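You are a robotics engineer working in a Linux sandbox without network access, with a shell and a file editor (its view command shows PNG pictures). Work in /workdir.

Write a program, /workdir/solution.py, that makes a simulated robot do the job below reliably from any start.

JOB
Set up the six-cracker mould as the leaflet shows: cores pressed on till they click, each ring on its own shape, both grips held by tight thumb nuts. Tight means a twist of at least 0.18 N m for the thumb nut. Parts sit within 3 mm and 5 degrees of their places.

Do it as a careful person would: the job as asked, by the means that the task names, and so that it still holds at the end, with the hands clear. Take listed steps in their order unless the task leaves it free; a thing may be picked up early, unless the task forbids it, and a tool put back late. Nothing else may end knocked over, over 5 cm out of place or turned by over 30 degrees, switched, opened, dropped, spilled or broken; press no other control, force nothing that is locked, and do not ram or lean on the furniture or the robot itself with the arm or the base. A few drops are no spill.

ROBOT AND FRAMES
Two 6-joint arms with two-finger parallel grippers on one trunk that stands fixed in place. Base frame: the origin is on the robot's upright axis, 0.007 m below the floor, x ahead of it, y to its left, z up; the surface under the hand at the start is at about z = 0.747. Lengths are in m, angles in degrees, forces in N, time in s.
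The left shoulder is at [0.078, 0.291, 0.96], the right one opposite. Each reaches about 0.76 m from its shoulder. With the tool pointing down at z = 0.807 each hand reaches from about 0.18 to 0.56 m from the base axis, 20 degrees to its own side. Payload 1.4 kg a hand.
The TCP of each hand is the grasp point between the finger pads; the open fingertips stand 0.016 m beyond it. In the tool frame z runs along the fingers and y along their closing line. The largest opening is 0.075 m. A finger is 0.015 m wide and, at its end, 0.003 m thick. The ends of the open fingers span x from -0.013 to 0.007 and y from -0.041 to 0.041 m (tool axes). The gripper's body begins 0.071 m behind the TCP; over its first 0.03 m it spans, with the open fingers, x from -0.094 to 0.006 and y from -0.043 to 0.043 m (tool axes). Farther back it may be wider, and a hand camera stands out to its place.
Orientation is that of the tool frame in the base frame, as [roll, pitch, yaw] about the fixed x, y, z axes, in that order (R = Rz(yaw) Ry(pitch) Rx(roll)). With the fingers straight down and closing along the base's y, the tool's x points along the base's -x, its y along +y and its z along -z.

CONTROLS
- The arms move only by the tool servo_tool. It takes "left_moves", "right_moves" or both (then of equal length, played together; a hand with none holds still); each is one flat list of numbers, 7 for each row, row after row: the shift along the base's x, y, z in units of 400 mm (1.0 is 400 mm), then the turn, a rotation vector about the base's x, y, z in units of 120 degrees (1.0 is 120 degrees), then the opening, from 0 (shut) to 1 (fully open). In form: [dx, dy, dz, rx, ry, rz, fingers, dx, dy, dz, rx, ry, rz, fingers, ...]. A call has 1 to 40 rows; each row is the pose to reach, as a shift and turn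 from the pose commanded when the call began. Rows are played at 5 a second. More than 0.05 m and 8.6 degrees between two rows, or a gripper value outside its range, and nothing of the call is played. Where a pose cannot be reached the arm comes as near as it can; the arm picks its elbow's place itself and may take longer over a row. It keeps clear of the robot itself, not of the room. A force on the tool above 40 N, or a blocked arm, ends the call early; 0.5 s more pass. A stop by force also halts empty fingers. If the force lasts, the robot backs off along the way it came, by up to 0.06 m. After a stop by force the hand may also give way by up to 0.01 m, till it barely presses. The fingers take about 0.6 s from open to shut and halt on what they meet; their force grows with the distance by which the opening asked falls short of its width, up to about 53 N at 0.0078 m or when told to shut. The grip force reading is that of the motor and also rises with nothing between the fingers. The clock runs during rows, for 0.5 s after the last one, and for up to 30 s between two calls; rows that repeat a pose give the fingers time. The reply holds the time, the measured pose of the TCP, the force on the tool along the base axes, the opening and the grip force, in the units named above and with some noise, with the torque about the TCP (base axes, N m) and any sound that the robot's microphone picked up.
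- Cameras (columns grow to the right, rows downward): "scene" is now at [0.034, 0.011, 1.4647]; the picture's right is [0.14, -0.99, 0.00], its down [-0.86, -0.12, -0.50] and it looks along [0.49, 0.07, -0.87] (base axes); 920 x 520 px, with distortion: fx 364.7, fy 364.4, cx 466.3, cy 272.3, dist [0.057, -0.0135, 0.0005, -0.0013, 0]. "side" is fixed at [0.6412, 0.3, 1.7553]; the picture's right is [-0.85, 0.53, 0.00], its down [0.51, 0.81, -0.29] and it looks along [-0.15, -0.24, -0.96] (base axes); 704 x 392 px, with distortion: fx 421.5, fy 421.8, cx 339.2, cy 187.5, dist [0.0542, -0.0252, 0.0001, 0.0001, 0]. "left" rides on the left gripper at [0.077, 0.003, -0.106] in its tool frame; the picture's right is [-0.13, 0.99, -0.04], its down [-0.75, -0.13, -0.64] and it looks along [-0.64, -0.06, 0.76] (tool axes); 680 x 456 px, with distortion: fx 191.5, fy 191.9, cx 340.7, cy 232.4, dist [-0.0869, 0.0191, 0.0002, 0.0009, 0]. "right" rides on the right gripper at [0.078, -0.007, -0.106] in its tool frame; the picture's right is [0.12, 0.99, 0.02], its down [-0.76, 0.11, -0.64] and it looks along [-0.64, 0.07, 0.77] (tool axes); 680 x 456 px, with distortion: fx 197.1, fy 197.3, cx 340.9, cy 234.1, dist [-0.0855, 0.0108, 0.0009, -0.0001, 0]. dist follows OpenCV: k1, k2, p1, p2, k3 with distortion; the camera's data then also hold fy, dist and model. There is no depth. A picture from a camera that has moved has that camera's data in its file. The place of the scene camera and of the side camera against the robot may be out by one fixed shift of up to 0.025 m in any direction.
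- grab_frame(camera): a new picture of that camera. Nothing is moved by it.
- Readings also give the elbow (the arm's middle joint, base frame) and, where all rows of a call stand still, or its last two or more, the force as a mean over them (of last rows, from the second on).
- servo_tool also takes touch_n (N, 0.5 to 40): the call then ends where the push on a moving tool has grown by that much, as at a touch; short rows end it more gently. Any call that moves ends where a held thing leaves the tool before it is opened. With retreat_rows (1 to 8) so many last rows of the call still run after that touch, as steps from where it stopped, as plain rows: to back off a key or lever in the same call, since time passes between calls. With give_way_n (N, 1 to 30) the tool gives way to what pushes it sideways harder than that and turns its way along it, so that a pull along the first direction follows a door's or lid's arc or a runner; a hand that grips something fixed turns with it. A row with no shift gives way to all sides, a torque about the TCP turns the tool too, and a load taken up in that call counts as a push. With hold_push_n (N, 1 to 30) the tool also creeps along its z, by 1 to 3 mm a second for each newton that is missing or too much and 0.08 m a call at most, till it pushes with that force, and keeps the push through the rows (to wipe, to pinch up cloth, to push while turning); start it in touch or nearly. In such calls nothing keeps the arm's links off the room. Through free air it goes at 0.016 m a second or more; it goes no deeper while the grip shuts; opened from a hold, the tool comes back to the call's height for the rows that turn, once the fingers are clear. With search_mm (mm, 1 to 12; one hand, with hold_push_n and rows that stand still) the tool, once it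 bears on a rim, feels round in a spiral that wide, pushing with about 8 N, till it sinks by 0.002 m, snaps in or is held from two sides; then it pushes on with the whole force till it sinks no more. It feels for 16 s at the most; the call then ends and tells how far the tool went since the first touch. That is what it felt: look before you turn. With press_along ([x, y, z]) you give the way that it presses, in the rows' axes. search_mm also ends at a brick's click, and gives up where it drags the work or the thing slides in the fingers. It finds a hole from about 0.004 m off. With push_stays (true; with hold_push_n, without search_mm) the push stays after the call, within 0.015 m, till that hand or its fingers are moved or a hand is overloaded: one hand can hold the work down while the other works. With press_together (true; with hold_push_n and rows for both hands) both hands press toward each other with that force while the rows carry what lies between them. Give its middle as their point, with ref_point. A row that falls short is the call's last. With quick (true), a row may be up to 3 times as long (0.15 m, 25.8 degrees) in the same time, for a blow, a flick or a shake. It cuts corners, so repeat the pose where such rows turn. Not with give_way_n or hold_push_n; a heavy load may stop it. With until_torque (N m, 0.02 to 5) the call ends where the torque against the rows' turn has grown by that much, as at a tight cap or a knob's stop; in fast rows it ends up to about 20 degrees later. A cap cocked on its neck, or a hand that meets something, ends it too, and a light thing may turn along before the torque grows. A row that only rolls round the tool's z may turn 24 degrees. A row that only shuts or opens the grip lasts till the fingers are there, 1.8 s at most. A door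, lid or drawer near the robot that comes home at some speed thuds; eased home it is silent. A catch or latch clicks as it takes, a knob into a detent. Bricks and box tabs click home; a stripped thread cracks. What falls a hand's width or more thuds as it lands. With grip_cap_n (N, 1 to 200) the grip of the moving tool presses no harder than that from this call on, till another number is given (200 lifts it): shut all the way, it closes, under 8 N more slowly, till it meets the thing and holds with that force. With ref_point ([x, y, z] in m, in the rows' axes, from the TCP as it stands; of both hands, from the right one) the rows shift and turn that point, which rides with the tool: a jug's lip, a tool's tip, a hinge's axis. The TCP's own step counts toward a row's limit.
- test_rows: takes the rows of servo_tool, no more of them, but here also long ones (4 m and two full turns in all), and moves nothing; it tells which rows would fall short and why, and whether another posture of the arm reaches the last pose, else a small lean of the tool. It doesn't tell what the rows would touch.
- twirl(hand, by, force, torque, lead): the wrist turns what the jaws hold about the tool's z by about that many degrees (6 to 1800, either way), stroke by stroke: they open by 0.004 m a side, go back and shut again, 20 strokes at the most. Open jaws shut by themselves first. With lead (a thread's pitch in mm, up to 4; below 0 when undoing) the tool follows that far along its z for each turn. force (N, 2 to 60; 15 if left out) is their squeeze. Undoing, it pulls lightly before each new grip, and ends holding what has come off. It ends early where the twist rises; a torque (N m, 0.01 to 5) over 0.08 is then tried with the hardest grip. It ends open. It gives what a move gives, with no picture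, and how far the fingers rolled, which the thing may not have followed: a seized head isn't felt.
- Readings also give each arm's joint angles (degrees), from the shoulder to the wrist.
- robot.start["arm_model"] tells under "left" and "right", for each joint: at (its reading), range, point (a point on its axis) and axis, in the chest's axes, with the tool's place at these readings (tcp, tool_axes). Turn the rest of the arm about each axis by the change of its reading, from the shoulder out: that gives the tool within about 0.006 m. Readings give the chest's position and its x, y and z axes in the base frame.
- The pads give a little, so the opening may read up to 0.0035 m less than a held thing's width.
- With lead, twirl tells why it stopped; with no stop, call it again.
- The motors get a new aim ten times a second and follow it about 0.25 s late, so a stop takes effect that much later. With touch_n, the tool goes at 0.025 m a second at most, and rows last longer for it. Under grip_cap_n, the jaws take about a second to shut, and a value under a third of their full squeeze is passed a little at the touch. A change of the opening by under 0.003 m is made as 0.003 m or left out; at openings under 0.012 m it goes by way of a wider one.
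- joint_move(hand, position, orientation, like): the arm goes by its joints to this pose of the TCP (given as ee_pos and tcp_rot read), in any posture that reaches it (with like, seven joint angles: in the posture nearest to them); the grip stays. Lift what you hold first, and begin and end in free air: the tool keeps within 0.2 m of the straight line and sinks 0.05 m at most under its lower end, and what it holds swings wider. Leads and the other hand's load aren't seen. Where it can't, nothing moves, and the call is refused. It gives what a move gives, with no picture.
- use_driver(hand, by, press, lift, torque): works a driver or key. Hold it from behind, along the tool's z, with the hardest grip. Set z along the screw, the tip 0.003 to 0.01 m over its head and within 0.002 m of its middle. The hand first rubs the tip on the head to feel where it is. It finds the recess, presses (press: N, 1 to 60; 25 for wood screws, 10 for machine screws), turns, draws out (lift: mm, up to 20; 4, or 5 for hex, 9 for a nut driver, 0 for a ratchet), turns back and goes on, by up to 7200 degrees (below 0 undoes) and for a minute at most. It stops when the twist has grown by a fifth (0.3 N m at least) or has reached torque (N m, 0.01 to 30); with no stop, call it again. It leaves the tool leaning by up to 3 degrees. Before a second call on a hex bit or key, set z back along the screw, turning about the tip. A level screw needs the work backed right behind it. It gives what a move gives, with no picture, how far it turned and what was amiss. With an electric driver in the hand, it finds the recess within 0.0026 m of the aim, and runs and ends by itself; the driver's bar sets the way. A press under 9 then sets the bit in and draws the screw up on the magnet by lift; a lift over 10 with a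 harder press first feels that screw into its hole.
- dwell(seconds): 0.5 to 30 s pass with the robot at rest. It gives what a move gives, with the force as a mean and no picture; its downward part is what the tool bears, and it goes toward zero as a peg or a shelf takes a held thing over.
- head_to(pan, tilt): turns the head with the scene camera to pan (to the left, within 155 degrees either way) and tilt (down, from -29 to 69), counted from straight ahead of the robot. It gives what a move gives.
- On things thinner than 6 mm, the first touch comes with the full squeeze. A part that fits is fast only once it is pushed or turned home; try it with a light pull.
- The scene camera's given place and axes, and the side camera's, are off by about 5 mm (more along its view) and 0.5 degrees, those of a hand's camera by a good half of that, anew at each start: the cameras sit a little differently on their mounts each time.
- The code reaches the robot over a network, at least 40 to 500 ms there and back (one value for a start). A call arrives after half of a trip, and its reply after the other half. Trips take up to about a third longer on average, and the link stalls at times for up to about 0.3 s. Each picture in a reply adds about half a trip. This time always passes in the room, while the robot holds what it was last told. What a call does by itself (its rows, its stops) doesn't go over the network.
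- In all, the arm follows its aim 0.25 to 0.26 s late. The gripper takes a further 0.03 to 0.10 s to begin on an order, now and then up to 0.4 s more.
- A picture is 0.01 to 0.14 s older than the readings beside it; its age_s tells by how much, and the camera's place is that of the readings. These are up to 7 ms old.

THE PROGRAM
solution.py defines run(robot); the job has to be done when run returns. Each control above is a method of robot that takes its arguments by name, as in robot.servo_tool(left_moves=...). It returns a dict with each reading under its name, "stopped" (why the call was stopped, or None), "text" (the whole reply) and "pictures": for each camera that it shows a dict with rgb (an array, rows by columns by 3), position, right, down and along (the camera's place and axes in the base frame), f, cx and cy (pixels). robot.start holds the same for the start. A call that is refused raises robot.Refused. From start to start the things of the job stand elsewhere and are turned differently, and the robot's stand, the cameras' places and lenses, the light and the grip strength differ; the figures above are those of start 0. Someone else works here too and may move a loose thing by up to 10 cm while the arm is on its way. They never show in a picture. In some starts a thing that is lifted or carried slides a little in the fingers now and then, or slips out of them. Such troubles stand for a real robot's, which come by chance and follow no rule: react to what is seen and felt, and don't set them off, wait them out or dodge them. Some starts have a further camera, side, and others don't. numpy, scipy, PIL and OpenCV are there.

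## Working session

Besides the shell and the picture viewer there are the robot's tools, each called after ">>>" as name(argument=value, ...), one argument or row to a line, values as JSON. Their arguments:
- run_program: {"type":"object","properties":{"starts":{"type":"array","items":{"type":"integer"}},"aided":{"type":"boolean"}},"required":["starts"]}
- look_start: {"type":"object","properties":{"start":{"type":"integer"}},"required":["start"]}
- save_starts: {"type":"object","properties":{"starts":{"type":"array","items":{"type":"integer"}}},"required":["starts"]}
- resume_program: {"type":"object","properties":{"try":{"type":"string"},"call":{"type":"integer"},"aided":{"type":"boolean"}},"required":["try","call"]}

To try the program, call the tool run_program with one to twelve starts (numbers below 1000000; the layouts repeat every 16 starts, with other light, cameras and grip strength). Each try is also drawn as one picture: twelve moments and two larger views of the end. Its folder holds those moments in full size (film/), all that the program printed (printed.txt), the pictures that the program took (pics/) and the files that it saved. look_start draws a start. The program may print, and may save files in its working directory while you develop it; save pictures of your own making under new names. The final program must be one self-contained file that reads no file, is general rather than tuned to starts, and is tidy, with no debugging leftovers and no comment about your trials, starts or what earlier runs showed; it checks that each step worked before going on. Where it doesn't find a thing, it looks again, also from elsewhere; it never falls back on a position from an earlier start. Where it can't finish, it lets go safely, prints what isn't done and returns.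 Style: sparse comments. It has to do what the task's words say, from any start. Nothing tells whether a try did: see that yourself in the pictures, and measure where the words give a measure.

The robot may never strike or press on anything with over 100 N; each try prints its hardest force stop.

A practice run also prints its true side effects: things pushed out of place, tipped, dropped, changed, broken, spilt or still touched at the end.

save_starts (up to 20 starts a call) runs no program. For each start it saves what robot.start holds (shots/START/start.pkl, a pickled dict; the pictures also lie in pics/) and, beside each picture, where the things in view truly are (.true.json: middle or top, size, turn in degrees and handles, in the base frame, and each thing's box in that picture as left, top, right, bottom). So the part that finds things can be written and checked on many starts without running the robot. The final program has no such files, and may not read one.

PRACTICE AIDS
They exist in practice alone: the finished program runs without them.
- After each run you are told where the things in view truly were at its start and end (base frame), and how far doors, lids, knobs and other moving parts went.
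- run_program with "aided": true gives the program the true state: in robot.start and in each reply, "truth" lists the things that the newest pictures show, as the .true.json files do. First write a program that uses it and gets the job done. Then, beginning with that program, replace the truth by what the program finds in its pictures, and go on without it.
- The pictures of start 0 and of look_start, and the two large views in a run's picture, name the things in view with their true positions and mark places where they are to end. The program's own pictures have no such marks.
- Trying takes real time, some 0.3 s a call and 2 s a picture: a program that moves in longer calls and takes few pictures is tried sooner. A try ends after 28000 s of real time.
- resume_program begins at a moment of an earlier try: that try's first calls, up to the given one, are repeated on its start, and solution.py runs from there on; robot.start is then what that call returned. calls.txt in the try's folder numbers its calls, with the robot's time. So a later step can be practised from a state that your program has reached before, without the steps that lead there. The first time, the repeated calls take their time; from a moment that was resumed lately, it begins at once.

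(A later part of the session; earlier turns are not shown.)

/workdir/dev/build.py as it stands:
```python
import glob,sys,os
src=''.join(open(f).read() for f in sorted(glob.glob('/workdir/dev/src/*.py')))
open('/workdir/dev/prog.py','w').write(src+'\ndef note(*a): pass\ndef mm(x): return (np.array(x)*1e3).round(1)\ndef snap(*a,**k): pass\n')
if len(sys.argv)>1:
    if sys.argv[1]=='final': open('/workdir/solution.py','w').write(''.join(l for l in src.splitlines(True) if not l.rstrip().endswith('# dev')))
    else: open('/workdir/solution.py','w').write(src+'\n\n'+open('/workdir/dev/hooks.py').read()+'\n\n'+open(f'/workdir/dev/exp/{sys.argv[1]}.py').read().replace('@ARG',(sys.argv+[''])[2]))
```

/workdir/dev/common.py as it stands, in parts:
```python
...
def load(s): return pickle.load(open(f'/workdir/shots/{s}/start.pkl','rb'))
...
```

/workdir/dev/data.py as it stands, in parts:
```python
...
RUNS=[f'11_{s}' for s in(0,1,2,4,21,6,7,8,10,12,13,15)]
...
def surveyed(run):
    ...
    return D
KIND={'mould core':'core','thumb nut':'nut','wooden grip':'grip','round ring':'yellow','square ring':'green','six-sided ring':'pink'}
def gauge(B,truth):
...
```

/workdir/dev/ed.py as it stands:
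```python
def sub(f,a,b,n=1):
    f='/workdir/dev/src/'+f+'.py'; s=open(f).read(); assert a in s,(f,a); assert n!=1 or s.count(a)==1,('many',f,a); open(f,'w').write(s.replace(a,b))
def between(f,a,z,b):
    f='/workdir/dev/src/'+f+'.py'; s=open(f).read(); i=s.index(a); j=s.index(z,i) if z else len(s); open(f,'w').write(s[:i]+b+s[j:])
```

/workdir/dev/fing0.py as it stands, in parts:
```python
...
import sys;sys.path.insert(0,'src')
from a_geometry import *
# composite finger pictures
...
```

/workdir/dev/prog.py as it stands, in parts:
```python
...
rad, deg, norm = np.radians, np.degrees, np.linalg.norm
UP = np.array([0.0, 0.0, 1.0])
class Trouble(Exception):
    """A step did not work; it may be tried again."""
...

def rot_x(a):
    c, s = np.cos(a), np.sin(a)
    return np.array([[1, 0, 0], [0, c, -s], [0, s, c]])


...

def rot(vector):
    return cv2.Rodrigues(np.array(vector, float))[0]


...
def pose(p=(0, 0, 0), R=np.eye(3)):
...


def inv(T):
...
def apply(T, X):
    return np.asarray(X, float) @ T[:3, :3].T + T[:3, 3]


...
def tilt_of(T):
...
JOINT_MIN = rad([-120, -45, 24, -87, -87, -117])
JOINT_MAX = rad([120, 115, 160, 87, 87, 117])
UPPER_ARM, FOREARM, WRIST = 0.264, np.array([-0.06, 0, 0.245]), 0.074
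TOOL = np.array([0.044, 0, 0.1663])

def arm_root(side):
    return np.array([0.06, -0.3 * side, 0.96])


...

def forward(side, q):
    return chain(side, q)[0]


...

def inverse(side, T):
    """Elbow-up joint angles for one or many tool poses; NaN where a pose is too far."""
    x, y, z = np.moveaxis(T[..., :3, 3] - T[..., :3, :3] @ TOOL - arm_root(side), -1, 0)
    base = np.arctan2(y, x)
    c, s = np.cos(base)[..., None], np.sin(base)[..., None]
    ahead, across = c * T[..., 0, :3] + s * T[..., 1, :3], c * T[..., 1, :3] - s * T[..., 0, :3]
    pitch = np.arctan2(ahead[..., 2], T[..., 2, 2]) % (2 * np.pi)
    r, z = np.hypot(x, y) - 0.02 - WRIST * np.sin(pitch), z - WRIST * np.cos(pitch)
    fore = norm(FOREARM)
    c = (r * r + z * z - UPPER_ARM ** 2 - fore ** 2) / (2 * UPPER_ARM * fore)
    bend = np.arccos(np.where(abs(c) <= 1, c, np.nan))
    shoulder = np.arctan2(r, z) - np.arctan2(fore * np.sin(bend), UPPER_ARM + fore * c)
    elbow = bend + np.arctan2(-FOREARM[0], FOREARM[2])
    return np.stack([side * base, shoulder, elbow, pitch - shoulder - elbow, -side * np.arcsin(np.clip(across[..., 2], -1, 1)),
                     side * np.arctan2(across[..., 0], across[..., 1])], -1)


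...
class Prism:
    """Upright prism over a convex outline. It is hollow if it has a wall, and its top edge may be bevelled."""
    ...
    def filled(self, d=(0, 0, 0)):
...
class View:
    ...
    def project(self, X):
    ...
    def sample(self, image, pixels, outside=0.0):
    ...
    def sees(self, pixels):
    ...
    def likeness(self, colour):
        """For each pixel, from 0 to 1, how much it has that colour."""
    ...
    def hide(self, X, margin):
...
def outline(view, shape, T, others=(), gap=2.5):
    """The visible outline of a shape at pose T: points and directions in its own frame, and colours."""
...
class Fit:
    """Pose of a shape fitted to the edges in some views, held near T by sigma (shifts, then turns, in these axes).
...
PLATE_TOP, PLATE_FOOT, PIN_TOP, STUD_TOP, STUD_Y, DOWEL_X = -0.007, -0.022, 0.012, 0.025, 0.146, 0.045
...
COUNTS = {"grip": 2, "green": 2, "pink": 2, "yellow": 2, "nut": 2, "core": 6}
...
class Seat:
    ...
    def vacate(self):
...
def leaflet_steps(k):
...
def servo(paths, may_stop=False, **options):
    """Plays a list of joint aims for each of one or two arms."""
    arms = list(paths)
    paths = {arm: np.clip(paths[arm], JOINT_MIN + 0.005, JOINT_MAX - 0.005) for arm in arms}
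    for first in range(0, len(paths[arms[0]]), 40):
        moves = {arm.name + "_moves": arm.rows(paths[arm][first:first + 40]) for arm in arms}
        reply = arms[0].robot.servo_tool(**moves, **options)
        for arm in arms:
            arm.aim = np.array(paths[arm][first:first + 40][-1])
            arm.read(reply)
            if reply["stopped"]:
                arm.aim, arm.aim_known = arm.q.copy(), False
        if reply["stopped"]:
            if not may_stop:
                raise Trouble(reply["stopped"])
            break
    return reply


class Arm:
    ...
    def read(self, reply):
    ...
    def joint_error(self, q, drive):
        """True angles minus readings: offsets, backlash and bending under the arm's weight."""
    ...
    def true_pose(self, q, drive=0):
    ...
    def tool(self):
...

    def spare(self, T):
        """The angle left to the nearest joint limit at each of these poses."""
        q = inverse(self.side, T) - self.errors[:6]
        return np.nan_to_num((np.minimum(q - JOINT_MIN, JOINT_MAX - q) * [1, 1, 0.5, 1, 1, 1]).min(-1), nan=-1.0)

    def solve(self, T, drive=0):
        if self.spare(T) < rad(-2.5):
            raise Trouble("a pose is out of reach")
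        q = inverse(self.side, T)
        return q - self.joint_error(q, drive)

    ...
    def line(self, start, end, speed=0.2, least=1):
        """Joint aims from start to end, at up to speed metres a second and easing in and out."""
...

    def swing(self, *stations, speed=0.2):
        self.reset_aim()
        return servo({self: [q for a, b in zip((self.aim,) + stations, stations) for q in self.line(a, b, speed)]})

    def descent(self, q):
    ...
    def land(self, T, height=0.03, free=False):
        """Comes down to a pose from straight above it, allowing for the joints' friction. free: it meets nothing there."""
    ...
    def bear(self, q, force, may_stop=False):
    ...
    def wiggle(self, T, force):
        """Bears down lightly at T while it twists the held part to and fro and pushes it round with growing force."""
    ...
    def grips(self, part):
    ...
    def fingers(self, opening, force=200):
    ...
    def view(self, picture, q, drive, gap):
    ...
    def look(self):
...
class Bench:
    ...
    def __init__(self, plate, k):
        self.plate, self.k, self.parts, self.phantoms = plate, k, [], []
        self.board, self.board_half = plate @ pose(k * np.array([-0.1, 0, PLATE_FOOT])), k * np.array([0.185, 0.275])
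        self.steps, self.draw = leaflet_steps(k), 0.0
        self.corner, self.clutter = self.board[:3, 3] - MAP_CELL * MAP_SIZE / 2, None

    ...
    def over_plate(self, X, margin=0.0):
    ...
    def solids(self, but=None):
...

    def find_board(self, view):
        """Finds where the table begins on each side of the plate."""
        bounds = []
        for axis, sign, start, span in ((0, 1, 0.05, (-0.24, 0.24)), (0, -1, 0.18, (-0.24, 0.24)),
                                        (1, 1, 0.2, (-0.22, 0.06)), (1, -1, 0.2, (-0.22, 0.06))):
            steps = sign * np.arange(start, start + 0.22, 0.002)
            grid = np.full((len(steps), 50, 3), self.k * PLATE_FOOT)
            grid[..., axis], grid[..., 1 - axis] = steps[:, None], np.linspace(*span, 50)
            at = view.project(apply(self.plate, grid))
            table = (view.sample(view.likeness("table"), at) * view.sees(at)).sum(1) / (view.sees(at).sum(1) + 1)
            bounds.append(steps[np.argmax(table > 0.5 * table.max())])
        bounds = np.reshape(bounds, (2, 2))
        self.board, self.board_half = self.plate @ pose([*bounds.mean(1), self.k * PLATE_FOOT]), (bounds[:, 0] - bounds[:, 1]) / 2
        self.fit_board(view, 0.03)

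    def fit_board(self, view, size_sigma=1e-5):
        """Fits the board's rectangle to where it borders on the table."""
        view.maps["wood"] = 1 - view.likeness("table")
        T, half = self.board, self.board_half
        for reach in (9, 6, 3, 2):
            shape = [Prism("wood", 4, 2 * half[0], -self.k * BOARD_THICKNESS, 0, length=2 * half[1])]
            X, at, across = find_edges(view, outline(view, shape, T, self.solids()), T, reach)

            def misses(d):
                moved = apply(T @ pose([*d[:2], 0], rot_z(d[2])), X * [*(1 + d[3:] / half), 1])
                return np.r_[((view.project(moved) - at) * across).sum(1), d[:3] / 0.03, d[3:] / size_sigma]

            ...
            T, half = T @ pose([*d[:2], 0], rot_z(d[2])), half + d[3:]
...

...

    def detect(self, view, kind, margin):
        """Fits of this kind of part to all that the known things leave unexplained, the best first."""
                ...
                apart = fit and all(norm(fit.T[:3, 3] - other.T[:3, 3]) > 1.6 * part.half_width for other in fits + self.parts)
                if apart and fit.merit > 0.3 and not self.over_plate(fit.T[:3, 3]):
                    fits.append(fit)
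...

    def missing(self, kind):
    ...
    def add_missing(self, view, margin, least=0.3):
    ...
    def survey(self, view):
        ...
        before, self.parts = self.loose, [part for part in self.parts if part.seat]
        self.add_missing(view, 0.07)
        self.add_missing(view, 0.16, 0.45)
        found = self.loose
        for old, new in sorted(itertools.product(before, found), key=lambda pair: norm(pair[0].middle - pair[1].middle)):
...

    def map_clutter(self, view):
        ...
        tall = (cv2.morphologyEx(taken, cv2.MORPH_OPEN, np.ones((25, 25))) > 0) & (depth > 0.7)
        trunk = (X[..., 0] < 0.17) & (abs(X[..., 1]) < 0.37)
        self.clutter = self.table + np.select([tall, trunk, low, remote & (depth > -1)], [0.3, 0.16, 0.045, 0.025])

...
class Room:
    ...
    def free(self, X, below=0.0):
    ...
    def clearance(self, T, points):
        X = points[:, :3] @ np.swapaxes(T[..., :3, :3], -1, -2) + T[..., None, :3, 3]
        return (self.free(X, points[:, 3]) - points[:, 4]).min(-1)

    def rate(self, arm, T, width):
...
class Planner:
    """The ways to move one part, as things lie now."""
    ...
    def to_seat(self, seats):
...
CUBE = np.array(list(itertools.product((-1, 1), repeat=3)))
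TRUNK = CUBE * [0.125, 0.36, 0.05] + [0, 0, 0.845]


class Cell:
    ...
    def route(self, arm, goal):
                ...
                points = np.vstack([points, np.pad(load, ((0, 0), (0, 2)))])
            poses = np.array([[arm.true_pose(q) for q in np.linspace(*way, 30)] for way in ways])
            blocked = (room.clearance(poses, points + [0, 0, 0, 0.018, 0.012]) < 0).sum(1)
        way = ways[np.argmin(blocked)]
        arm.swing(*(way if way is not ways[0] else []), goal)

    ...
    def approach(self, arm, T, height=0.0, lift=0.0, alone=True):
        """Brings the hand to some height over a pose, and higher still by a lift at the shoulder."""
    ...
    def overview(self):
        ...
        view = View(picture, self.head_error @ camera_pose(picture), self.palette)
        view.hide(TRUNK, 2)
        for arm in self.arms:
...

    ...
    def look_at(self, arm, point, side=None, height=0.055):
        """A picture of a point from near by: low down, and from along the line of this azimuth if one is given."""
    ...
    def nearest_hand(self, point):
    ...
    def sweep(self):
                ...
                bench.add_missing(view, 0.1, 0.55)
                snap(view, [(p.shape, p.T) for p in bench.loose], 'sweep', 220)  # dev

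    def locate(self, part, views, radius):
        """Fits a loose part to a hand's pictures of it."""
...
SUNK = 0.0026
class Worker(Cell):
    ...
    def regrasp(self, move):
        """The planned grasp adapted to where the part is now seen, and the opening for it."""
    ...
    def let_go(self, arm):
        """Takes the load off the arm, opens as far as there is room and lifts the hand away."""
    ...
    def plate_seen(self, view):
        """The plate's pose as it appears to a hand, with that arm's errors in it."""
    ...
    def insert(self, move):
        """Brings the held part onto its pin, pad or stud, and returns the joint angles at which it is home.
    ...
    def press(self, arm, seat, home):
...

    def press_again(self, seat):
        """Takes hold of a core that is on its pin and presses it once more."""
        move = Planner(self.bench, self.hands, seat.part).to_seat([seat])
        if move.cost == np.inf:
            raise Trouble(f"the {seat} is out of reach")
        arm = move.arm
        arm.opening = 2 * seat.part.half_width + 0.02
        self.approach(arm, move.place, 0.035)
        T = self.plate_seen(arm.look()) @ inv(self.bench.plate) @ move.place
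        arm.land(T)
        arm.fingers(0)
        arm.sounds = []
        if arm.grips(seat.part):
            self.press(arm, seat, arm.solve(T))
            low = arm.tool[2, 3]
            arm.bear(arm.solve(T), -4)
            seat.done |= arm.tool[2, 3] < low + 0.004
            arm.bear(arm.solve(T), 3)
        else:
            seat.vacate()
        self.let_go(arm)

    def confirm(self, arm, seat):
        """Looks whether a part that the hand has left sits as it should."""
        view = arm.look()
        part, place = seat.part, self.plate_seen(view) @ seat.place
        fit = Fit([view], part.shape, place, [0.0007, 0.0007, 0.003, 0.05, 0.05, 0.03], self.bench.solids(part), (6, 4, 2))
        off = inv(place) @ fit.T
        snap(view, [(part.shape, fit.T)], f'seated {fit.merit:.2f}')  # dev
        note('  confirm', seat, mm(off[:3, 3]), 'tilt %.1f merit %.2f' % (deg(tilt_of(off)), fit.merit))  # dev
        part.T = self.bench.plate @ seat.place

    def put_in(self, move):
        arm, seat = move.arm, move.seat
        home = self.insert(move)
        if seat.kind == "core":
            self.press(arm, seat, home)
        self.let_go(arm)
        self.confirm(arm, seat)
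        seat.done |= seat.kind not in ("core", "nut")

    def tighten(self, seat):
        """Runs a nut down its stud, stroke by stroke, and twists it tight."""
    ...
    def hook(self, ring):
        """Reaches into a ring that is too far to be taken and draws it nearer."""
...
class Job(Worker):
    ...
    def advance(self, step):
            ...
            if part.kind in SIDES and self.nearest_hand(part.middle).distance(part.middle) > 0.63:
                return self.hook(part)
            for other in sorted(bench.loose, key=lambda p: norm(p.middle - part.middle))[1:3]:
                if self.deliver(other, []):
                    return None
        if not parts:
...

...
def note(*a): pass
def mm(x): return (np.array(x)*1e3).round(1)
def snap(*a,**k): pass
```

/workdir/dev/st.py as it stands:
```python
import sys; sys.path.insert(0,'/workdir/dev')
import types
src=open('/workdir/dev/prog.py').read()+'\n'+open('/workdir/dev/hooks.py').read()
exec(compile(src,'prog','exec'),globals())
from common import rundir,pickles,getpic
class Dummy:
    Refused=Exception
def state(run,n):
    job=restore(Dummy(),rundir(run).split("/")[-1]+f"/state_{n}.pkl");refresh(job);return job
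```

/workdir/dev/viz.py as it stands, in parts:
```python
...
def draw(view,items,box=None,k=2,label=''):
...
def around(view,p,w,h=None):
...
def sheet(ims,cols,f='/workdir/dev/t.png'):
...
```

View /workdir/dev/t.png

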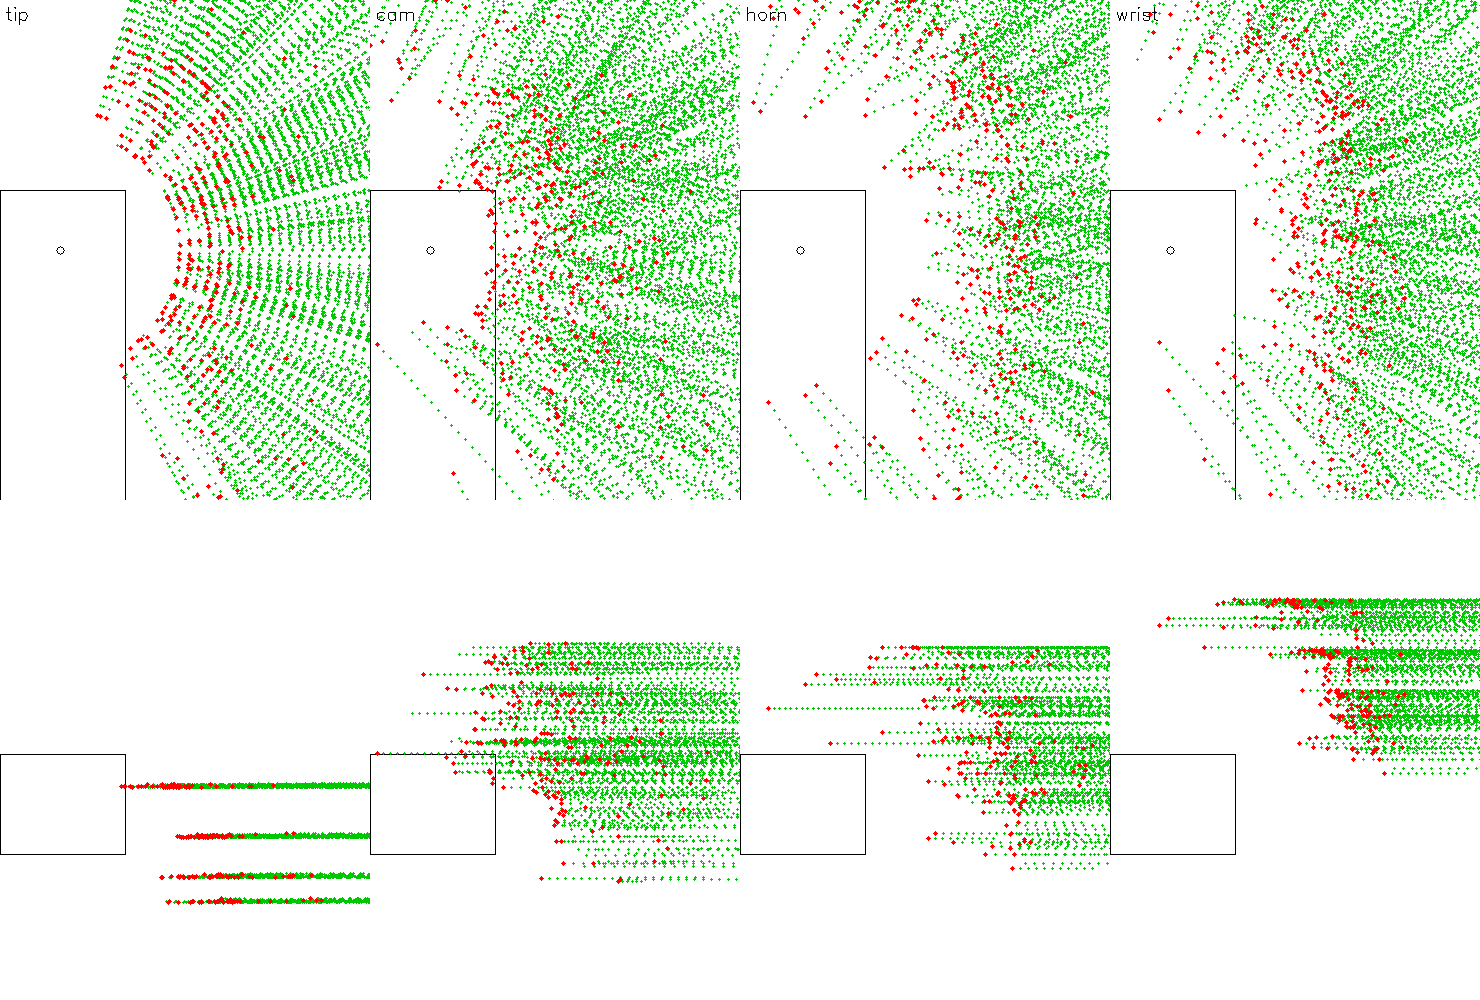

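```bash
cd /workdir && cat > dev/b4.py <<'E'
from st import *
Z=np.load('/workdir/dev/body.npz');good,bad=Z['good'],Z['bad']
good=good[norm(good[:,:2,3]-[.06,.3],axis=1)<.34]
def P(T,p): return T[:,:3,:3]@np.array(p)+T[:,:3,3]
def box(X,c): return norm(np.maximum(X-c,0),axis=1)
def seg(X,a,b):
    t=np.clip(((X-a)*(b-a)).sum(-1)/((b-a)**2).sum(-1),0,1);return norm(X-a-t[:,None]*(b-a),axis=1)
def feats(T,x):
    c=x[:3];cam=P(T,[x[3],0,x[4]]);
    palm=np.min([box(P(T,[x[9],s*x[10],x[11]]),c) for s in (-1,1)],0)
    tip=np.min([box(P(T,[0,s*.04,.01]),c) for s in (-1,1)],0)
    q=inverse(-1,T)
    return np.array([box(cam,c)-x[5],seg(cam,np.array([.06,.3,.8]),np.array([.06,.3,.96]))-x[6],tip-x[7],palm-x[8],(x[12]-q[:,2])*.25])
def res(x):
    g=feats(good,x).min(0);b=feats(bad,x).min(0)
    return np.r_[np.minimum(g,0),np.maximum(b,0),(x-x0)*.01]
x0=np.array([.14,.37,.83,.077,-.106,.045,.09,.03,.04,-.04,.03,-.09,rad(155)])
x=least_squares(res,x0,loss='soft_l1',f_scale=.002).x;print(x)
g=feats(good,x);b=feats(bad,x)
print('good min',np.percentile(g.min(0),[0,.1,.5,1,2]),'bad',np.percentile(b.min(0),[5,25,50,75,90,95,99,100]),np.bincount(b.argmin(0)))
for T in bad[b.min(0)>.004][:25]: print(deg(inverse(-1,T)).round(),mm(T[:3,3]),mm(feats(T[None],x)[:,0]))
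E
python3 dev/b4.py
```

```text
[ 0.2322  0.4661  0.873   0.0967 -0.1231  0.      0.0604  0.      0.     -0.0401  0.03   -0.087   2.792 ]
good min [-0.0034 -0.     -0.     -0.     -0.    ] bad [-0.     -0.     -0.     -0.     -0.     -0.      0.      0.0017] [ 43  10 216  87]
```

```bash
cd /workdir && sed -i 's/^def box.*/def box(X,c): return norm(np.maximum(X-c,0),axis=1)+np.minimum((X-c).max(1),0)/; s/np.minimum(g,0),np.maximum(b,0)/np.minimum(g-.002,0),np.maximum(b+.002,0)/' dev/b4.py && python3 dev/b4.py
```

```text
[ 0.1554  0.4232  0.8549  0.0903 -0.1216  0.0187  0.0701  0.0117  0.0518 -0.0289  0.026  -0.0582  2.7957]
good min [-0.0154 -0.0077 -0.0032 -0.0004  0.0012] bad [-0.0127 -0.0061 -0.0021  0.0016  0.0043  0.0076  0.0162  0.0271] [ 37  29 110 178   2]
[  9. -10. 139.  57.  -1.  10.] [188.2 269.  877.8] [135.5   9.3  21.3  50.8  91.4]
[-33.   6. 147.  26.   3.  84.] [252.4 384.1 788. ] [130.  165.7  49.2  10.6  55.5]
[-65.   6. 146.  24.   6.  64.] [167.  480.7 788.1] [ 70.3 130.2  21.2   5.9  60.9]
[ 62. -38. 158.  49.  46.  76.] [199.7 229.8 876.2] [20.2 48.5 29.3 31.8  7.6]
[ 51.   5. 135.  44.  14. 106.] [211.1 113.2 828. ] [ 49.  224.1  13.    4.2 108.7]
[ 37. -22. 145.  40.   5.  17.] [212.  188.3 877.9] [93.4 10.2 36.4 52.7 66.1]
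[-59.  16. 143.  14.   4.  27.] [187.1 491.5 763.1] [ 9.4 76.1 61.1 39.  76.2]
[-79.   9. 152.  14.   6.  55.] [113.5 482.3 763.1] [17.8 97.  20.1  4.  33.9]
[-59.   8. 136.  41.  -5.  51.] [206.5 451.6 827.8] [111.3 121.    7.6   9.  107.6]
[-41.  -2. 155.  11.  -4. -13.] [210.9 429.4 788. ] [ 5.9 15.9 46.7 12.2 21.1]
[-57.  22. 134.  17.   2.  13.] [206.7 514.6 763.1] [  4.1  90.1  95.7  73.5 114. ]
[  52.   22.  124.   38.  -15. -106.] [241.5  60.7 788. ] [179.8 280.9  56.9  13.1 158.2]
[-19.  -6. 148.  39.   4. -73.] [205.1 406.5 827.9] [ 93.3 127.9   5.2   4.3  51.4]
[-13.  18. 146.  30.  34. 112.] [231.6 402.7 762. ] [134.1 178.9  27.4   8.3  63.1]
[-46.  13. 147.  20. -19. -89.] [223.4 447.1 762.9] [ 91.3 174.1  31.2   4.2  56.8]
[  9. -11. 141.  58.   2. -13.] [181.9 296.2 877.8] [137.2   8.    4.9  40.1  85.4]
[ 26. -35. 151.  52.   9.  37.] [176.  243.2 878. ] [99.6 12.1  8.3 39.4 39.9]
[ 48.  24. 130.  27. -12. -90.] [261.   90.9 763. ] [171.4 245.3  65.8  24.  133.3]
[-52.   6. 154. -10.  15.  24.] [209.6 532.7 787.2] [ 10.   84.8 111.4  58.   29. ]
[-15.  19. 147.  24.  41. 105.] [226.8 426.1 761.6] [119.6 163.9  20.9   4.3  57.2]
[ 17.  -2. 144.  41.  -1.  15.] [200.2 242.9 827.9] [81.6  9.9 31.4 30.4 68.7]
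[-71.  17. 139.  30. -13.  64.] [199.9 470.1 787.5] [ 93.5 152.6  13.    6.3  91.1]
[-56. -26. 149.  31.   6.  12.] [169.4 476.2 877.6] [73.   9.2 57.8 53.5 47.3]
[ 28.   5. 150.  12.  29.  66.] [287.3 228.7 787.4] [  7.  132.9  98.   59.   43.9]
[-23. -11. 139.  54.  -0.   8.] [201.4 353.4 878. ] [127.6   8.3  16.5  47.6  93.1]
```

```bash
cd /workdir && python3 - <<'E'
s=open('dev/b4.py').read()
i=s.index('def feats');j=s.index('def res')
s=s[:i]+'''def feats(T,x):
    c=np.array([.14,x[0],x[1]]);out=[]
    for k in range(3):
        X=P(T,[x[2+3*k],0,x[3+3*k]]);r=x[4+3*k]
        out+=[box(X,c)-r,seg(X,np.array([.06,.3,.8]),np.array([.06,.3,x[12]]))-r-x[11]]
    return np.array(out)
'''+s[j:]
s=s.replace('x0=np.array([.14,.37,.83,.077,-.106,.045,.09,.03,.04,-.04,.03,-.09,rad(155)])','x0=np.array([.41,.84,.077,-.106,.04,-.01,-.02,.05,-.04,-.08,.06,.05,1.0])').replace('[:25]','[:6]').replace('>.004','>.006')
open('dev/b4.py','w').write(s)
E
python3 dev/b4.py
```

```text
[ 0.4086  0.8321  0.095  -0.1137  0.035  -0.0299 -0.0416  0.0835 -0.0384 -0.0652  0.0942  0.033   0.9996]
good min [-0.026  -0.0174 -0.0079 -0.0035  0.0001] bad [-0.0185 -0.0063 -0.0021  0.003   0.0072  0.0103  0.0166  0.0211] [ 36  33 130   0 123  34]
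[ 36.  19. 120.  62. -24.  47.] [170.5  97.  876.3] [155.9 160.2  16.  129.9  29.8 127.8]
[-25. -23. 159.  24.  15.  37.] [212.8 391.2 827.7] [25.6 30.5  6.2 69.6  9.7 57. ]
[-86. -28. 148.  59.   5.  86.] [ 98.8 434.5 878.1] [128.3 117.7  11.4  22.4  24.1  12.1]
[-36.   9. 129.  62.  14. -34.] [151.4 445.8 876.9] [155.8  87.8  13.8  82.2  26.5  83.5]
[ 62. -38. 158.  49.  46.  76.] [199.7 229.8 876.2] [17.8 49.7 23.5 33.1 29.  15. ]
[ 51.   5. 135.  44.  14. 106.] [211.1 113.2 828. ] [ 46.6 227.8   9.3 119.6  13.6 108.5]
```

```bash
cd /workdir && python3 - <<'E'
import sys; sys.path.insert(0,'dev')
from ed import *
between('a_geometry','def rot_x(a):','def rot(vector)','''def rot_about(axis, a):
    R, i, j = np.zeros(np.shape(a) + (3, 3)), (axis + 1) % 3, (axis + 2) % 3
    c, s = np.cos(a), np.sin(a)
    R[..., axis, axis], R[..., i, i], R[..., j, j], R[..., j, i], R[..., i, j] = 1, c, c, s, -s
    return R


rot_x, rot_y, rot_z = (functools.partial(rot_about, axis) for axis in range(3))


''')
between('a_geometry','def arm_root(side):','def forward(','''TRUNK_CORNER = np.array([0.135, 0.402, 0.834])
# Balls on the hand, the camera's first, that the robot keeps off its trunk.
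GUARDS = np.array([(0.09, 0, -0.122, 0.04), (0, 0.04, 0.01, 0.033), (0, -0.04, 0.01, 0.033),
                   (-0.029, 0.026, -0.058, 0.073), (-0.029, -0.026, -0.058, 0.073)])


def arm_root(side):
    return np.array([0.06, -0.3 * side, 0.96])


def chain(side, q):
    """Tool pose, and the axis and a point of each joint, for one or many postures."""
    q = np.moveaxis(q, -1, 0)
    R = rot_z(side * q[0])
    points = [arm_root(side)]
    axes = [side * UP] + [R[..., 1]] * 3
    for link, angle in (([0.02, 0, 0], q[1]), ([0, 0, UPPER_ARM], q[2]), (FOREARM, q[3])):
        points.append(points[-1] + R @ link)
        R = R @ rot_y(angle)
    points += [points[-1] + WRIST * R[..., 2]] * 2
    axes.append(side * R[..., 0])
    R = R @ rot_x(side * q[4])
    axes.append(side * R[..., 2])
    R = R @ rot_z(side * q[5])
    return pose(points[-1] + R @ TOOL, R), axes, points


''')
sub('a_geometry','''def inverse(side, T):''','''def body_clearance(side, q):
    """How much nearer the robot would let the hand come to its trunk or its shoulder."""
    X = apply(forward(side, q), GUARDS[:, :3])
    trunk = norm(np.maximum(abs(X) - TRUNK_CORNER, 0), axis=-1) - GUARDS[:, 3]
    shoulder = norm(np.maximum(X[..., 0, :] - arm_root(side), [-1, -1, 0]), axis=-1) - 0.075
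    return np.minimum(trunk.min(-1), shoulder)


def inverse(side, T):''')
sub('a_geometry','''    return np.asarray(X, float) @ T[:3, :3].T + T[:3, 3]
''','''    return np.asarray(X, float) @ np.swapaxes(T[..., :3, :3], -1, -2) + (T[:3, 3] if T.ndim == 2 else T[..., None, :3, 3])
''')
sub('g_plan','''        X = points[:, :3] @ np.swapaxes(T[..., :3, :3], -1, -2) + T[..., None, :3, 3]
        return (self.free(X, points[:, 3]) - points[:, 4]).min(-1)
''','''        return (self.free(apply(T, points[:, :3]), points[:, 3]) - points[:, 4]).min(-1)
''')
between('d_arm','    def spare(self, T):','    def solve(','''    def spare(self, T):
        """The angle left to the nearest joint limit at each of these poses; nearness to the robot's body counts likewise."""
        q = inverse(self.side, T) - self.errors[:6]
        joints = (np.minimum(q - JOINT_MIN, JOINT_MAX - q) * [1, 1, 0.5, 1, 1, 1]).min(-1)
        return np.nan_to_num(np.minimum(joints, 6 * body_clearance(self.side, q)), nan=-1.0)

''')
sub('d_arm','''        for arm in arms:
            arm.aim = np.array(paths[arm][first:first + 40][-1])
            arm.read(reply)
            if reply["stopped"]:
                arm.aim, arm.aim_known = arm.q.copy(), False
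''','''        fell_short = "out of reach" in reply["text"]
        for arm in arms:
            arm.aim = np.array(paths[arm][first:first + 40][-1])
            arm.read(reply)
            if reply["stopped"] or fell_short:
                arm.aim, arm.aim_known = arm.q.copy(), False
        if fell_short:
            raise Trouble("a move fell short")
''')
sub('d_arm','''        return servo({self: [q for a, b in zip((self.aim,) + stations, stations) for q in self.line(a, b, speed)]})
''','''        servo({self: [q for a, b in zip((self.aim,) + stations, stations) for q in self.line(a, b)]})
        self.aim_known &= abs(self.aim - self.q).max() < rad(2.2)
        if not self.aim_known: note('  DESYNC', self.robot.n, deg(self.aim - self.q).round(1))  # dev
''')
sub('d_arm','def swing(self, *stations, speed=0.2):','def swing(self, *stations):')
sub('h_cell','''TRUNK = CUBE * [0.125, 0.36, 0.05] + [0, 0, 0.845]
''','')
sub('h_cell','view.hide(TRUNK, 2)','view.hide(TRUNK_CORNER * CUBE[1::2], 2)')
sub('h_cell','''            poses = np.array([[arm.true_pose(q) for q in np.linspace(*way, 30)] for way in ways])
            blocked = (room.clearance(poses, points + [0, 0, 0, 0.018, 0.012]) < 0).sum(1)
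''','''            qs = np.array([np.linspace(*way, 30) for way in ways])
            clearance = room.clearance(forward(arm.side, qs + arm.joint_error(goal, 0)), points + [0, 0, 0, 0.018, 0.012])
            blocked = (clearance < 0).sum(1) + (body_clearance(arm.side, qs) < 0.004).sum(1)
''')
sub('f_bench','''        trunk = (X[..., 0] < 0.17) & (abs(X[..., 1]) < 0.37)
''','''        trunk = (abs(X) < TRUNK_CORNER).all(-1)
''')
sub('f_bench','[0.3, 0.16, 0.045, 0.025]','[0.3, 0.09, 0.045, 0.025]')
sub('f_bench','self.add_missing(view, 0.07)','self.add_missing(view, 0.05)')
between('f_bench','    def find_board','    def fit_board','''    def find_board(self, view):
        """Finds where the table begins behind the plate, before it, and to both sides alike."""
        bounds = []
        for axis, signs, start, span in ((0, [1], 0.05, (-0.24, 0.24)), (0, [-1], 0.18, (-0.24, 0.24)), (1, [1, -1], 0.2, (-0.22, 0.06))):
            steps = np.arange(start, start + 0.22, 0.002)
            grid = np.full((len(steps), 80, 3), self.k * PLATE_FOOT)
            grid[..., axis], grid[..., 1 - axis] = steps[:, None] * np.resize(signs, 80), np.linspace(*span, 80)
            at = view.project(apply(self.plate, grid))
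            table = (view.sample(view.likeness("table"), at) * view.sees(at)).sum(1) / (view.sees(at).sum(1) + 1)
            bounds.append(steps[np.argmax(table > 0.5 * table.max())])
        far, near, side = bounds
        self.board, self.board_half = self.plate @ pose([(far - near) / 2, 0, self.k * PLATE_FOOT]), np.array([(far + near) / 2, side])
        self.fit_board(view, 0.03, 0.0003)

''')
sub('f_bench','def fit_board(self, view, size_sigma=1e-5):','def fit_board(self, view, size_sigma=1e-5, side_sigma=0.003):')
sub('f_bench','d[:3] / 0.03, d[3:]','d[:3] / [0.03, side_sigma, 0.03], d[3:]')
sub('j_job','''                return self.hook(part)
''','''                return self.hook(part)
            if not part.verified:
                return self.locate(part, [self.look_at(self.nearest_hand(part.middle), part.middle, height=0.08)], 0.025)
''')
E
python3 dev/build.py; cat dev/z8.py dev/data.py dev/p1.py
```

```text
from data import *
ims=[];R={}
for run in RUNS:
    D=surveyed(run);B=D['B']
    for a in D['arms'].values():
        vs=[a.view(*s) for b,s,_ in D['cal'] if b is a]
        if vs: B.learn_colours(vs)
    G=gauge(B,D['truth']);print(run,{k:B.missing(k) for k in P.COUNTS if B.missing(k)},[round(p.merit,2) for p in B.parts if p.kind in('core','nut')],'extra',[p.kind for p in B.parts if min(np.linalg.norm(p.middle-P.apply(G,t['centre'])) for t in D['truth'] if KIND[t['name']]==p.kind)>.012])
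    for a,shot,t,tr in D['thing']:
        if 'nut' not in t['name'] or t['tilt']>3: continue
        v=a.view(*shot);c=P.apply(G,t['centre']);part=min([p for p in B.parts if p.kind=='nut'],key=lambda p:np.linalg.norm(p.middle-c));k=B.k;sh=part.shape
        for lo,hi,bv in ((-4,5.5,0),(-4,7.5,2.5),(-4,7.5,1.5),(-4,7.5,3.5),(-3,7.5,2.5),(-2,7.5,2.5),(-3,7.5,1.5),(-2,7.5,1.5)):
            part.shape=[P.Prism('yellow',24,k*.026,k*lo/1e3,k*hi/1e3,bevel=k*bv/1e3)]
            f=B.match([v],part,v.project(part.middle),0.012)
            if not f: continue
            R.setdefault((lo,hi,bv),[]).append((f.merit,f.share,f.swell))
            if (lo,hi,bv)==(-4,7.5,2.5): ims.append(draw(v,[(part.shape,f.T)],around(v,f.T[:3,3],int(v.focal[0]*.13)),250/(2*int(v.focal[0]*.13)),f'{run[3:]} {f.merit:.2f}'))
        part.shape=sh
for k,v in R.items(): print(k,np.mean(v,0),len(v))
sheet(ims[:18],6)
from viz import *
RUNS=[f'11_{s}' for s in(0,1,2,4,21,6,7,8,10,12,13,15)]
class Fake:
    def __init__(s,run): s.start=pickles(rundir(run)+'/log.pkl')[0][3]
def dataset(run):
    M=pickles(rundir(run)+'/meta.pkl');r=Fake(run);arms={n:P.Arm(r,n) for n in('left','right')}
    D={'arms':arms,'scene':getpic(run,M[0][1]),'truth':M[0][2],'cal':[],'thing':[],'plate':[]}
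    for m in M[1:]:
        a=arms[m[2]];shot=(getpic(run,m[1]),m[3],np.clip((m[4]-m[3])/np.radians(.1),-1,1),m[5])
        if m[0]=='cal':
            a.mount=m[6];D['cal'].append((a,shot,m[4]))
        else: D[m[0]].append((a,shot,m[6],m[7]))
    D['k']=np.mean([t['size'][0] for t in D['truth'] if 'grip' in t['name']])/.13
    return D
def calibrated(run):
    D=dataset(run);D['T'],D['kk'],e=pickle.load(open('/workdir/dev/c6.pkl','rb'))[run]
    for n,a in D['arms'].items(): a.errors=e[n]
    return D
def coloured(run):
    D=calibrated(run)
    for a in D['arms'].values():
        vs=[a.view(*s) for b,s,_ in D['cal'] if b is a]
        if vs: P.learn_colours(vs,D['T'],D['kk'])
    return D
def surveyed(run):
    D=calibrated(run);k=D['kk'];v=P.View(D['scene'],P.camera_pose(D['scene']),P.Palette())
    f=P.find_plate(v,.775,k,.15);f=P.Fit([v],P.pad_tops(k),P.pose(f.T[:3,3],P.rot_z(P.yaw_of(f.T))),[.03]*3+[1e-4,1e-4,.1],reaches=(2,2))
    v.T=D['T']@P.inv(f.T)@v.T;B=P.Bench(D['T'],k);B.learn_colours([v]);B.find_board(v);B.survey(v);B.learn_colours([v]);B.find_board(v);B.survey(v)
    D['B'],D['v']=B,v
    return D
KIND={'mould core':'core','thumb nut':'nut','wooden grip':'grip','round ring':'yellow','square ring':'green','six-sided ring':'pink'}
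def gauge(B,truth):
    A=[];C=[]
    for t in truth:
        c=[p for p in B.parts if p.kind==KIND[t['name']]]
        if c:
            p=min(c,key=lambda p:np.linalg.norm(p.middle-t['centre']))
            if np.linalg.norm(p.middle-t['centre'])<.025: A.append(t['centre']);C.append(p.middle)
    A=np.array(A);C=np.array(C);a=(A-A.mean(0))@[1,1j,0];c=(C-C.mean(0))@[1,1j,0];R=P.rot_z(np.angle((c*a.conj()).sum()))
    return P.pose(C.mean(0)-R@A.mean(0),R)
from data import *
import time,sys
for run in sys.argv[1:] or RUNS:
    D=surveyed(run);B=D['B'];B.map_clutter(D['v']);hands=[a for a in D['arms'].values() if a.mount is not None]
    t=time.time();B.track_plate(D['v']);B.fit_board(D['v']);B.survey(D['v']);print(run,'survey %.1f s'%(time.time()-t))
    for p in B.parts:
        t=time.time();pl=P.Planner(B,hands,p);seats=[s for s in B.seats if s.kind==p.kind]
        m=pl.to_seat(seats) if p.upright else P.NO_MOVE
        d=pl.to_spot(seats) if m.cost>5 else P.NO_MOVE
        f=lambda m:'-' if m.cost==np.inf else '%.1f %s lean %d az %d -> %s lean %d'%(m.cost,m.arm.name,np.degrees(m.lean).round(),np.degrees(P.azimuth_of(m.pick)),m.seat or m.place[:2,3].round(2),round(180-np.degrees(P.tilt_of(m.place))))
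        print('  ',p.kind,p.middle[:2].round(2),'lying'*int(p.lying),f(m),'|',f(d),'%.1fs'%(time.time()-t))
```

```bash
cd /workdir && cat > dev/z9.py <<'E'
from data import *
ims=[]
for run in RUNS:
    D=surveyed(run);B=D['B'];G=gauge(B,D['truth'])
    print(run,B.board_half.round(3),{k:B.missing(k) for k in P.COUNTS if B.missing(k)},'min merit %.2f'%min(p.merit for p in B.parts),'extra',[p.kind for p in B.parts if min(np.linalg.norm(p.middle-P.apply(G,t['centre'])) for t in D['truth'] if KIND[t['name']]==p.kind)>.012])
    ims.append(draw(D['v'],[(p.shape,p.T) for p in B.parts]+[([P.Prism('wood',4,2*B.board_half[0],-.009,0,length=2*B.board_half[1])],B.board,(0,0,255))],around(D['v'],B.board[:3,3],180,110),1.4,run))
sheet(ims,3)
E
python3 dev/z9.py; python3 dev/p1.py 11_2
```

```text
11_0 [0.165 0.287] {} min merit 0.43 extra []
11_1 [0.188 0.283] {} min merit 0.44 extra []
11_2 [0.183 0.318] {} min merit 0.39 extra ['nut', 'core']
11_4 [0.167 0.278] {} min merit 0.61 extra []
11_21 [0.182 0.279] {} min merit 0.68 extra []
11_6 [0.177 0.305] {} min merit 0.67 extra ['core']
11_7 [0.175 0.297] {} min merit 0.63 extra []
11_8 [0.166 0.301] {} min merit 0.54 extra []
11_10 [0.178 0.291] {} min merit 0.58 extra []
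11_12 [0.167 0.285] {} min merit 0.55 extra []
11_13 [0.166 0.282] {} min merit 0.49 extra []
11_15 [0.186 0.317] {} min merit 0.67 extra []
11_2 survey 0.9 s
   grip [0.32 0.4 ]  0.2 left lean 20 az -51 -> left grip lean 20 | - 0.1s
   grip [0.41 0.27]  0.1 left lean 20 az -46 -> left grip lean 20 | - 0.1s
   green [0.69 0.3 ]  0.7 left lean 45 az 32 -> far left green ring lean 45 | - 0.1s
   green [0.2  0.58]  0.2 left lean 15 az 70 -> far left green ring lean 15 | - 0.1s
   pink [0.5  0.18]  0.0 left lean 20 az -18 -> far middle pink ring lean 20 | - 0.1s
   pink [0.3  0.61]  0.0 left lean 20 az 62 -> far middle pink ring lean 20 | - 0.1s
   yellow [0.38 0.66]  0.0 left lean 20 az 46 -> far right yellow ring lean 20 | - 0.1s
   yellow [0.61 0.21]  0.0 left lean 25 az -16 -> far right yellow ring lean 25 | - 0.1s
   nut [0.46 0.1 ]  0.0 left lean 20 az -26 -> left nut lean 20 | - 0.1s
   nut [ 0.46 -0.04]  0.0 left lean 20 az -47 -> left nut lean 20 | - 0.1s
   core [0.24 0.35]  0.7 left lean 0 az 18 -> near right core lean 0 | - 0.1s
   core [0.34 0.26] lying - | 1.1 left lean 45 az -65 -> [0.4  0.17] lean 40 0.5s
   core [0.37 0.22]  0.0 left lean 20 az -14 -> near right core lean 20 | - 0.1s
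   core [0.31 0.3 ]  0.4 left lean 20 az -264 -> near right core lean 20 | - 0.1s
   core [0.3  0.32] lying - | - 0.2s
   core [0.76 0.19] lying - | - 0.2s
```

View /workdir/dev/t.png

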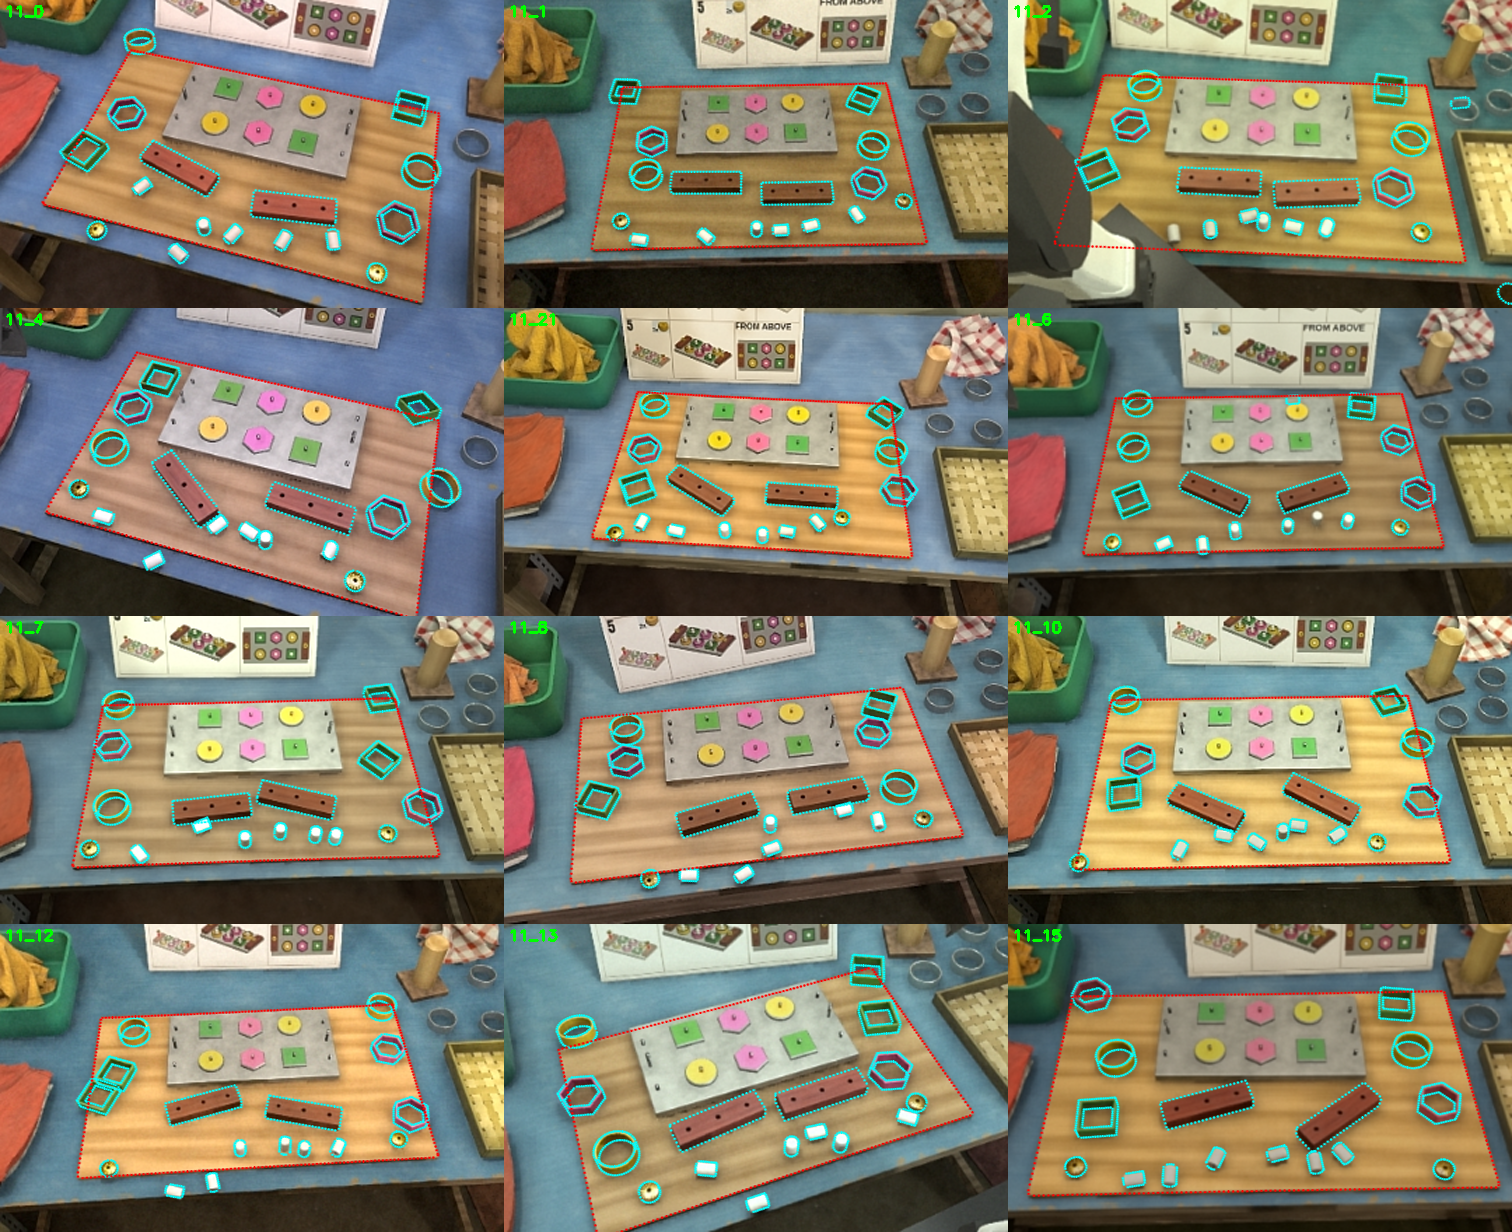

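```bash
cd /workdir && python3 - <<'E'
import sys; sys.path.insert(0,'dev')
from ed import *
sub('f_bench','''                if apart and fit.merit > 0.3 and not self.over_plate(fit.T[:3, 3]):''',
'''                if apart and fit.merit > 0.3 and not self.over_plate(fit.T[:3, 3]) and self.unhidden(view, part.shape, fit.T) > 0.5:''')
sub('f_bench','''    def detect(self''','''    def unhidden(self, view, shape, T):
        return len(outline(view, shape, T, self.solids())[0]) / len(outline(view, shape, T)[0])

    def detect(self''')
sub('f_bench','''        self.add_missing(view, 0.16, 0.45)
''','''        if self.search_afield:
            self.add_missing(view, 0.16, 0.45)
''')
sub('f_bench','self.steps, self.draw = leaflet_steps(k), 0.0','self.steps, self.draw, self.search_afield = leaflet_steps(k), 0.0, False')
sub('h_cell',''''sweep', 220)  # dev
''',''''sweep', 220)  # dev
        bench.search_afield |= any(bench.missing(kind) for kind in COUNTS)
''')
between('i_handling','    def press_again','    def tighten','''    def press_again(self, seat):
        """Takes hold of a part that is not quite home and presses it once more."""
        part = seat.part
        move = Planner(self.bench, self.hands, part).to_seat([seat])
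        if move.cost == np.inf:
            raise Trouble(f"the {seat} is out of reach")
        arm = move.arm
        arm.opening = self.regrasp(move)[1]
        self.approach(arm, move.place, 0.035)
        T = self.plate_seen(arm.look()) @ inv(self.bench.plate) @ move.place
        arm.land(T)
        arm.fingers(0)
        home, arm.hold, arm.sounds = arm.solve(T), inv(T) @ part.T, []
        if arm.grips(part) and part.kind == "core":
            self.press(arm, seat, home)
            low = arm.tool[2, 3]
            arm.bear(home, -4)
            seat.done |= arm.tool[2, 3] < low + 0.004
            arm.bear(home, 3)
        elif arm.grips(part):
            arm.wiggle(T, 3)
            arm.bear(home, 8)
        self.let_go(arm)
        self.confirm(arm, seat)

    def confirm(self, arm, seat):
        """Looks whether a part that the hand has left sits as it should."""
        part, view = seat.part, arm.look()
        part.T, place = self.bench.plate @ seat.place, self.plate_seen(view) @ seat.place
        shape = [part.body.filled()] if part.body.wall else part.shape
        fit = Fit([view], shape, place, [0.0007, 0.0007, 0.003, 0.04, 0.04, 0.03], self.bench.solids(part), (6, 4, 2))
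        off = inv(place) @ fit.T
        snap(view, [(shape, fit.T)], f'seated {fit.merit:.2f}')  # dev
        note('  confirm', self.robot.n, seat, mm(off[:3, 3]), 'tilt %.1f merit %.2f' % (deg(tilt_of(off)), fit.merit))  # dev
        if fit.merit < 0.18 and not seat.done:
            seat.vacate()
            raise Trouble(f"the {seat} has left its place")
        if part.kind not in ("core", "nut"):
            seat.done = off[2, 3] < SUNK and tilt_of(off) < rad(4.5)
        if not seat.done and part.kind != "nut":
            raise Trouble(f"the {seat} is not home")

    def put_in(self, move):
        arm, seat = move.arm, move.seat
        home = self.insert(move)
        if seat.kind == "core":
            self.press(arm, seat, home)
        self.let_go(arm)
        self.confirm(arm, seat)

''')
E
python3 dev/build.py full "{'limit':3300,'troubles':8}"; python3 dev/z9.py | grep -v '{}.*\[\]'
```

```text
11_2 [0.183 0.318] {} min merit 0.39 extra ['nut', 'core']
```

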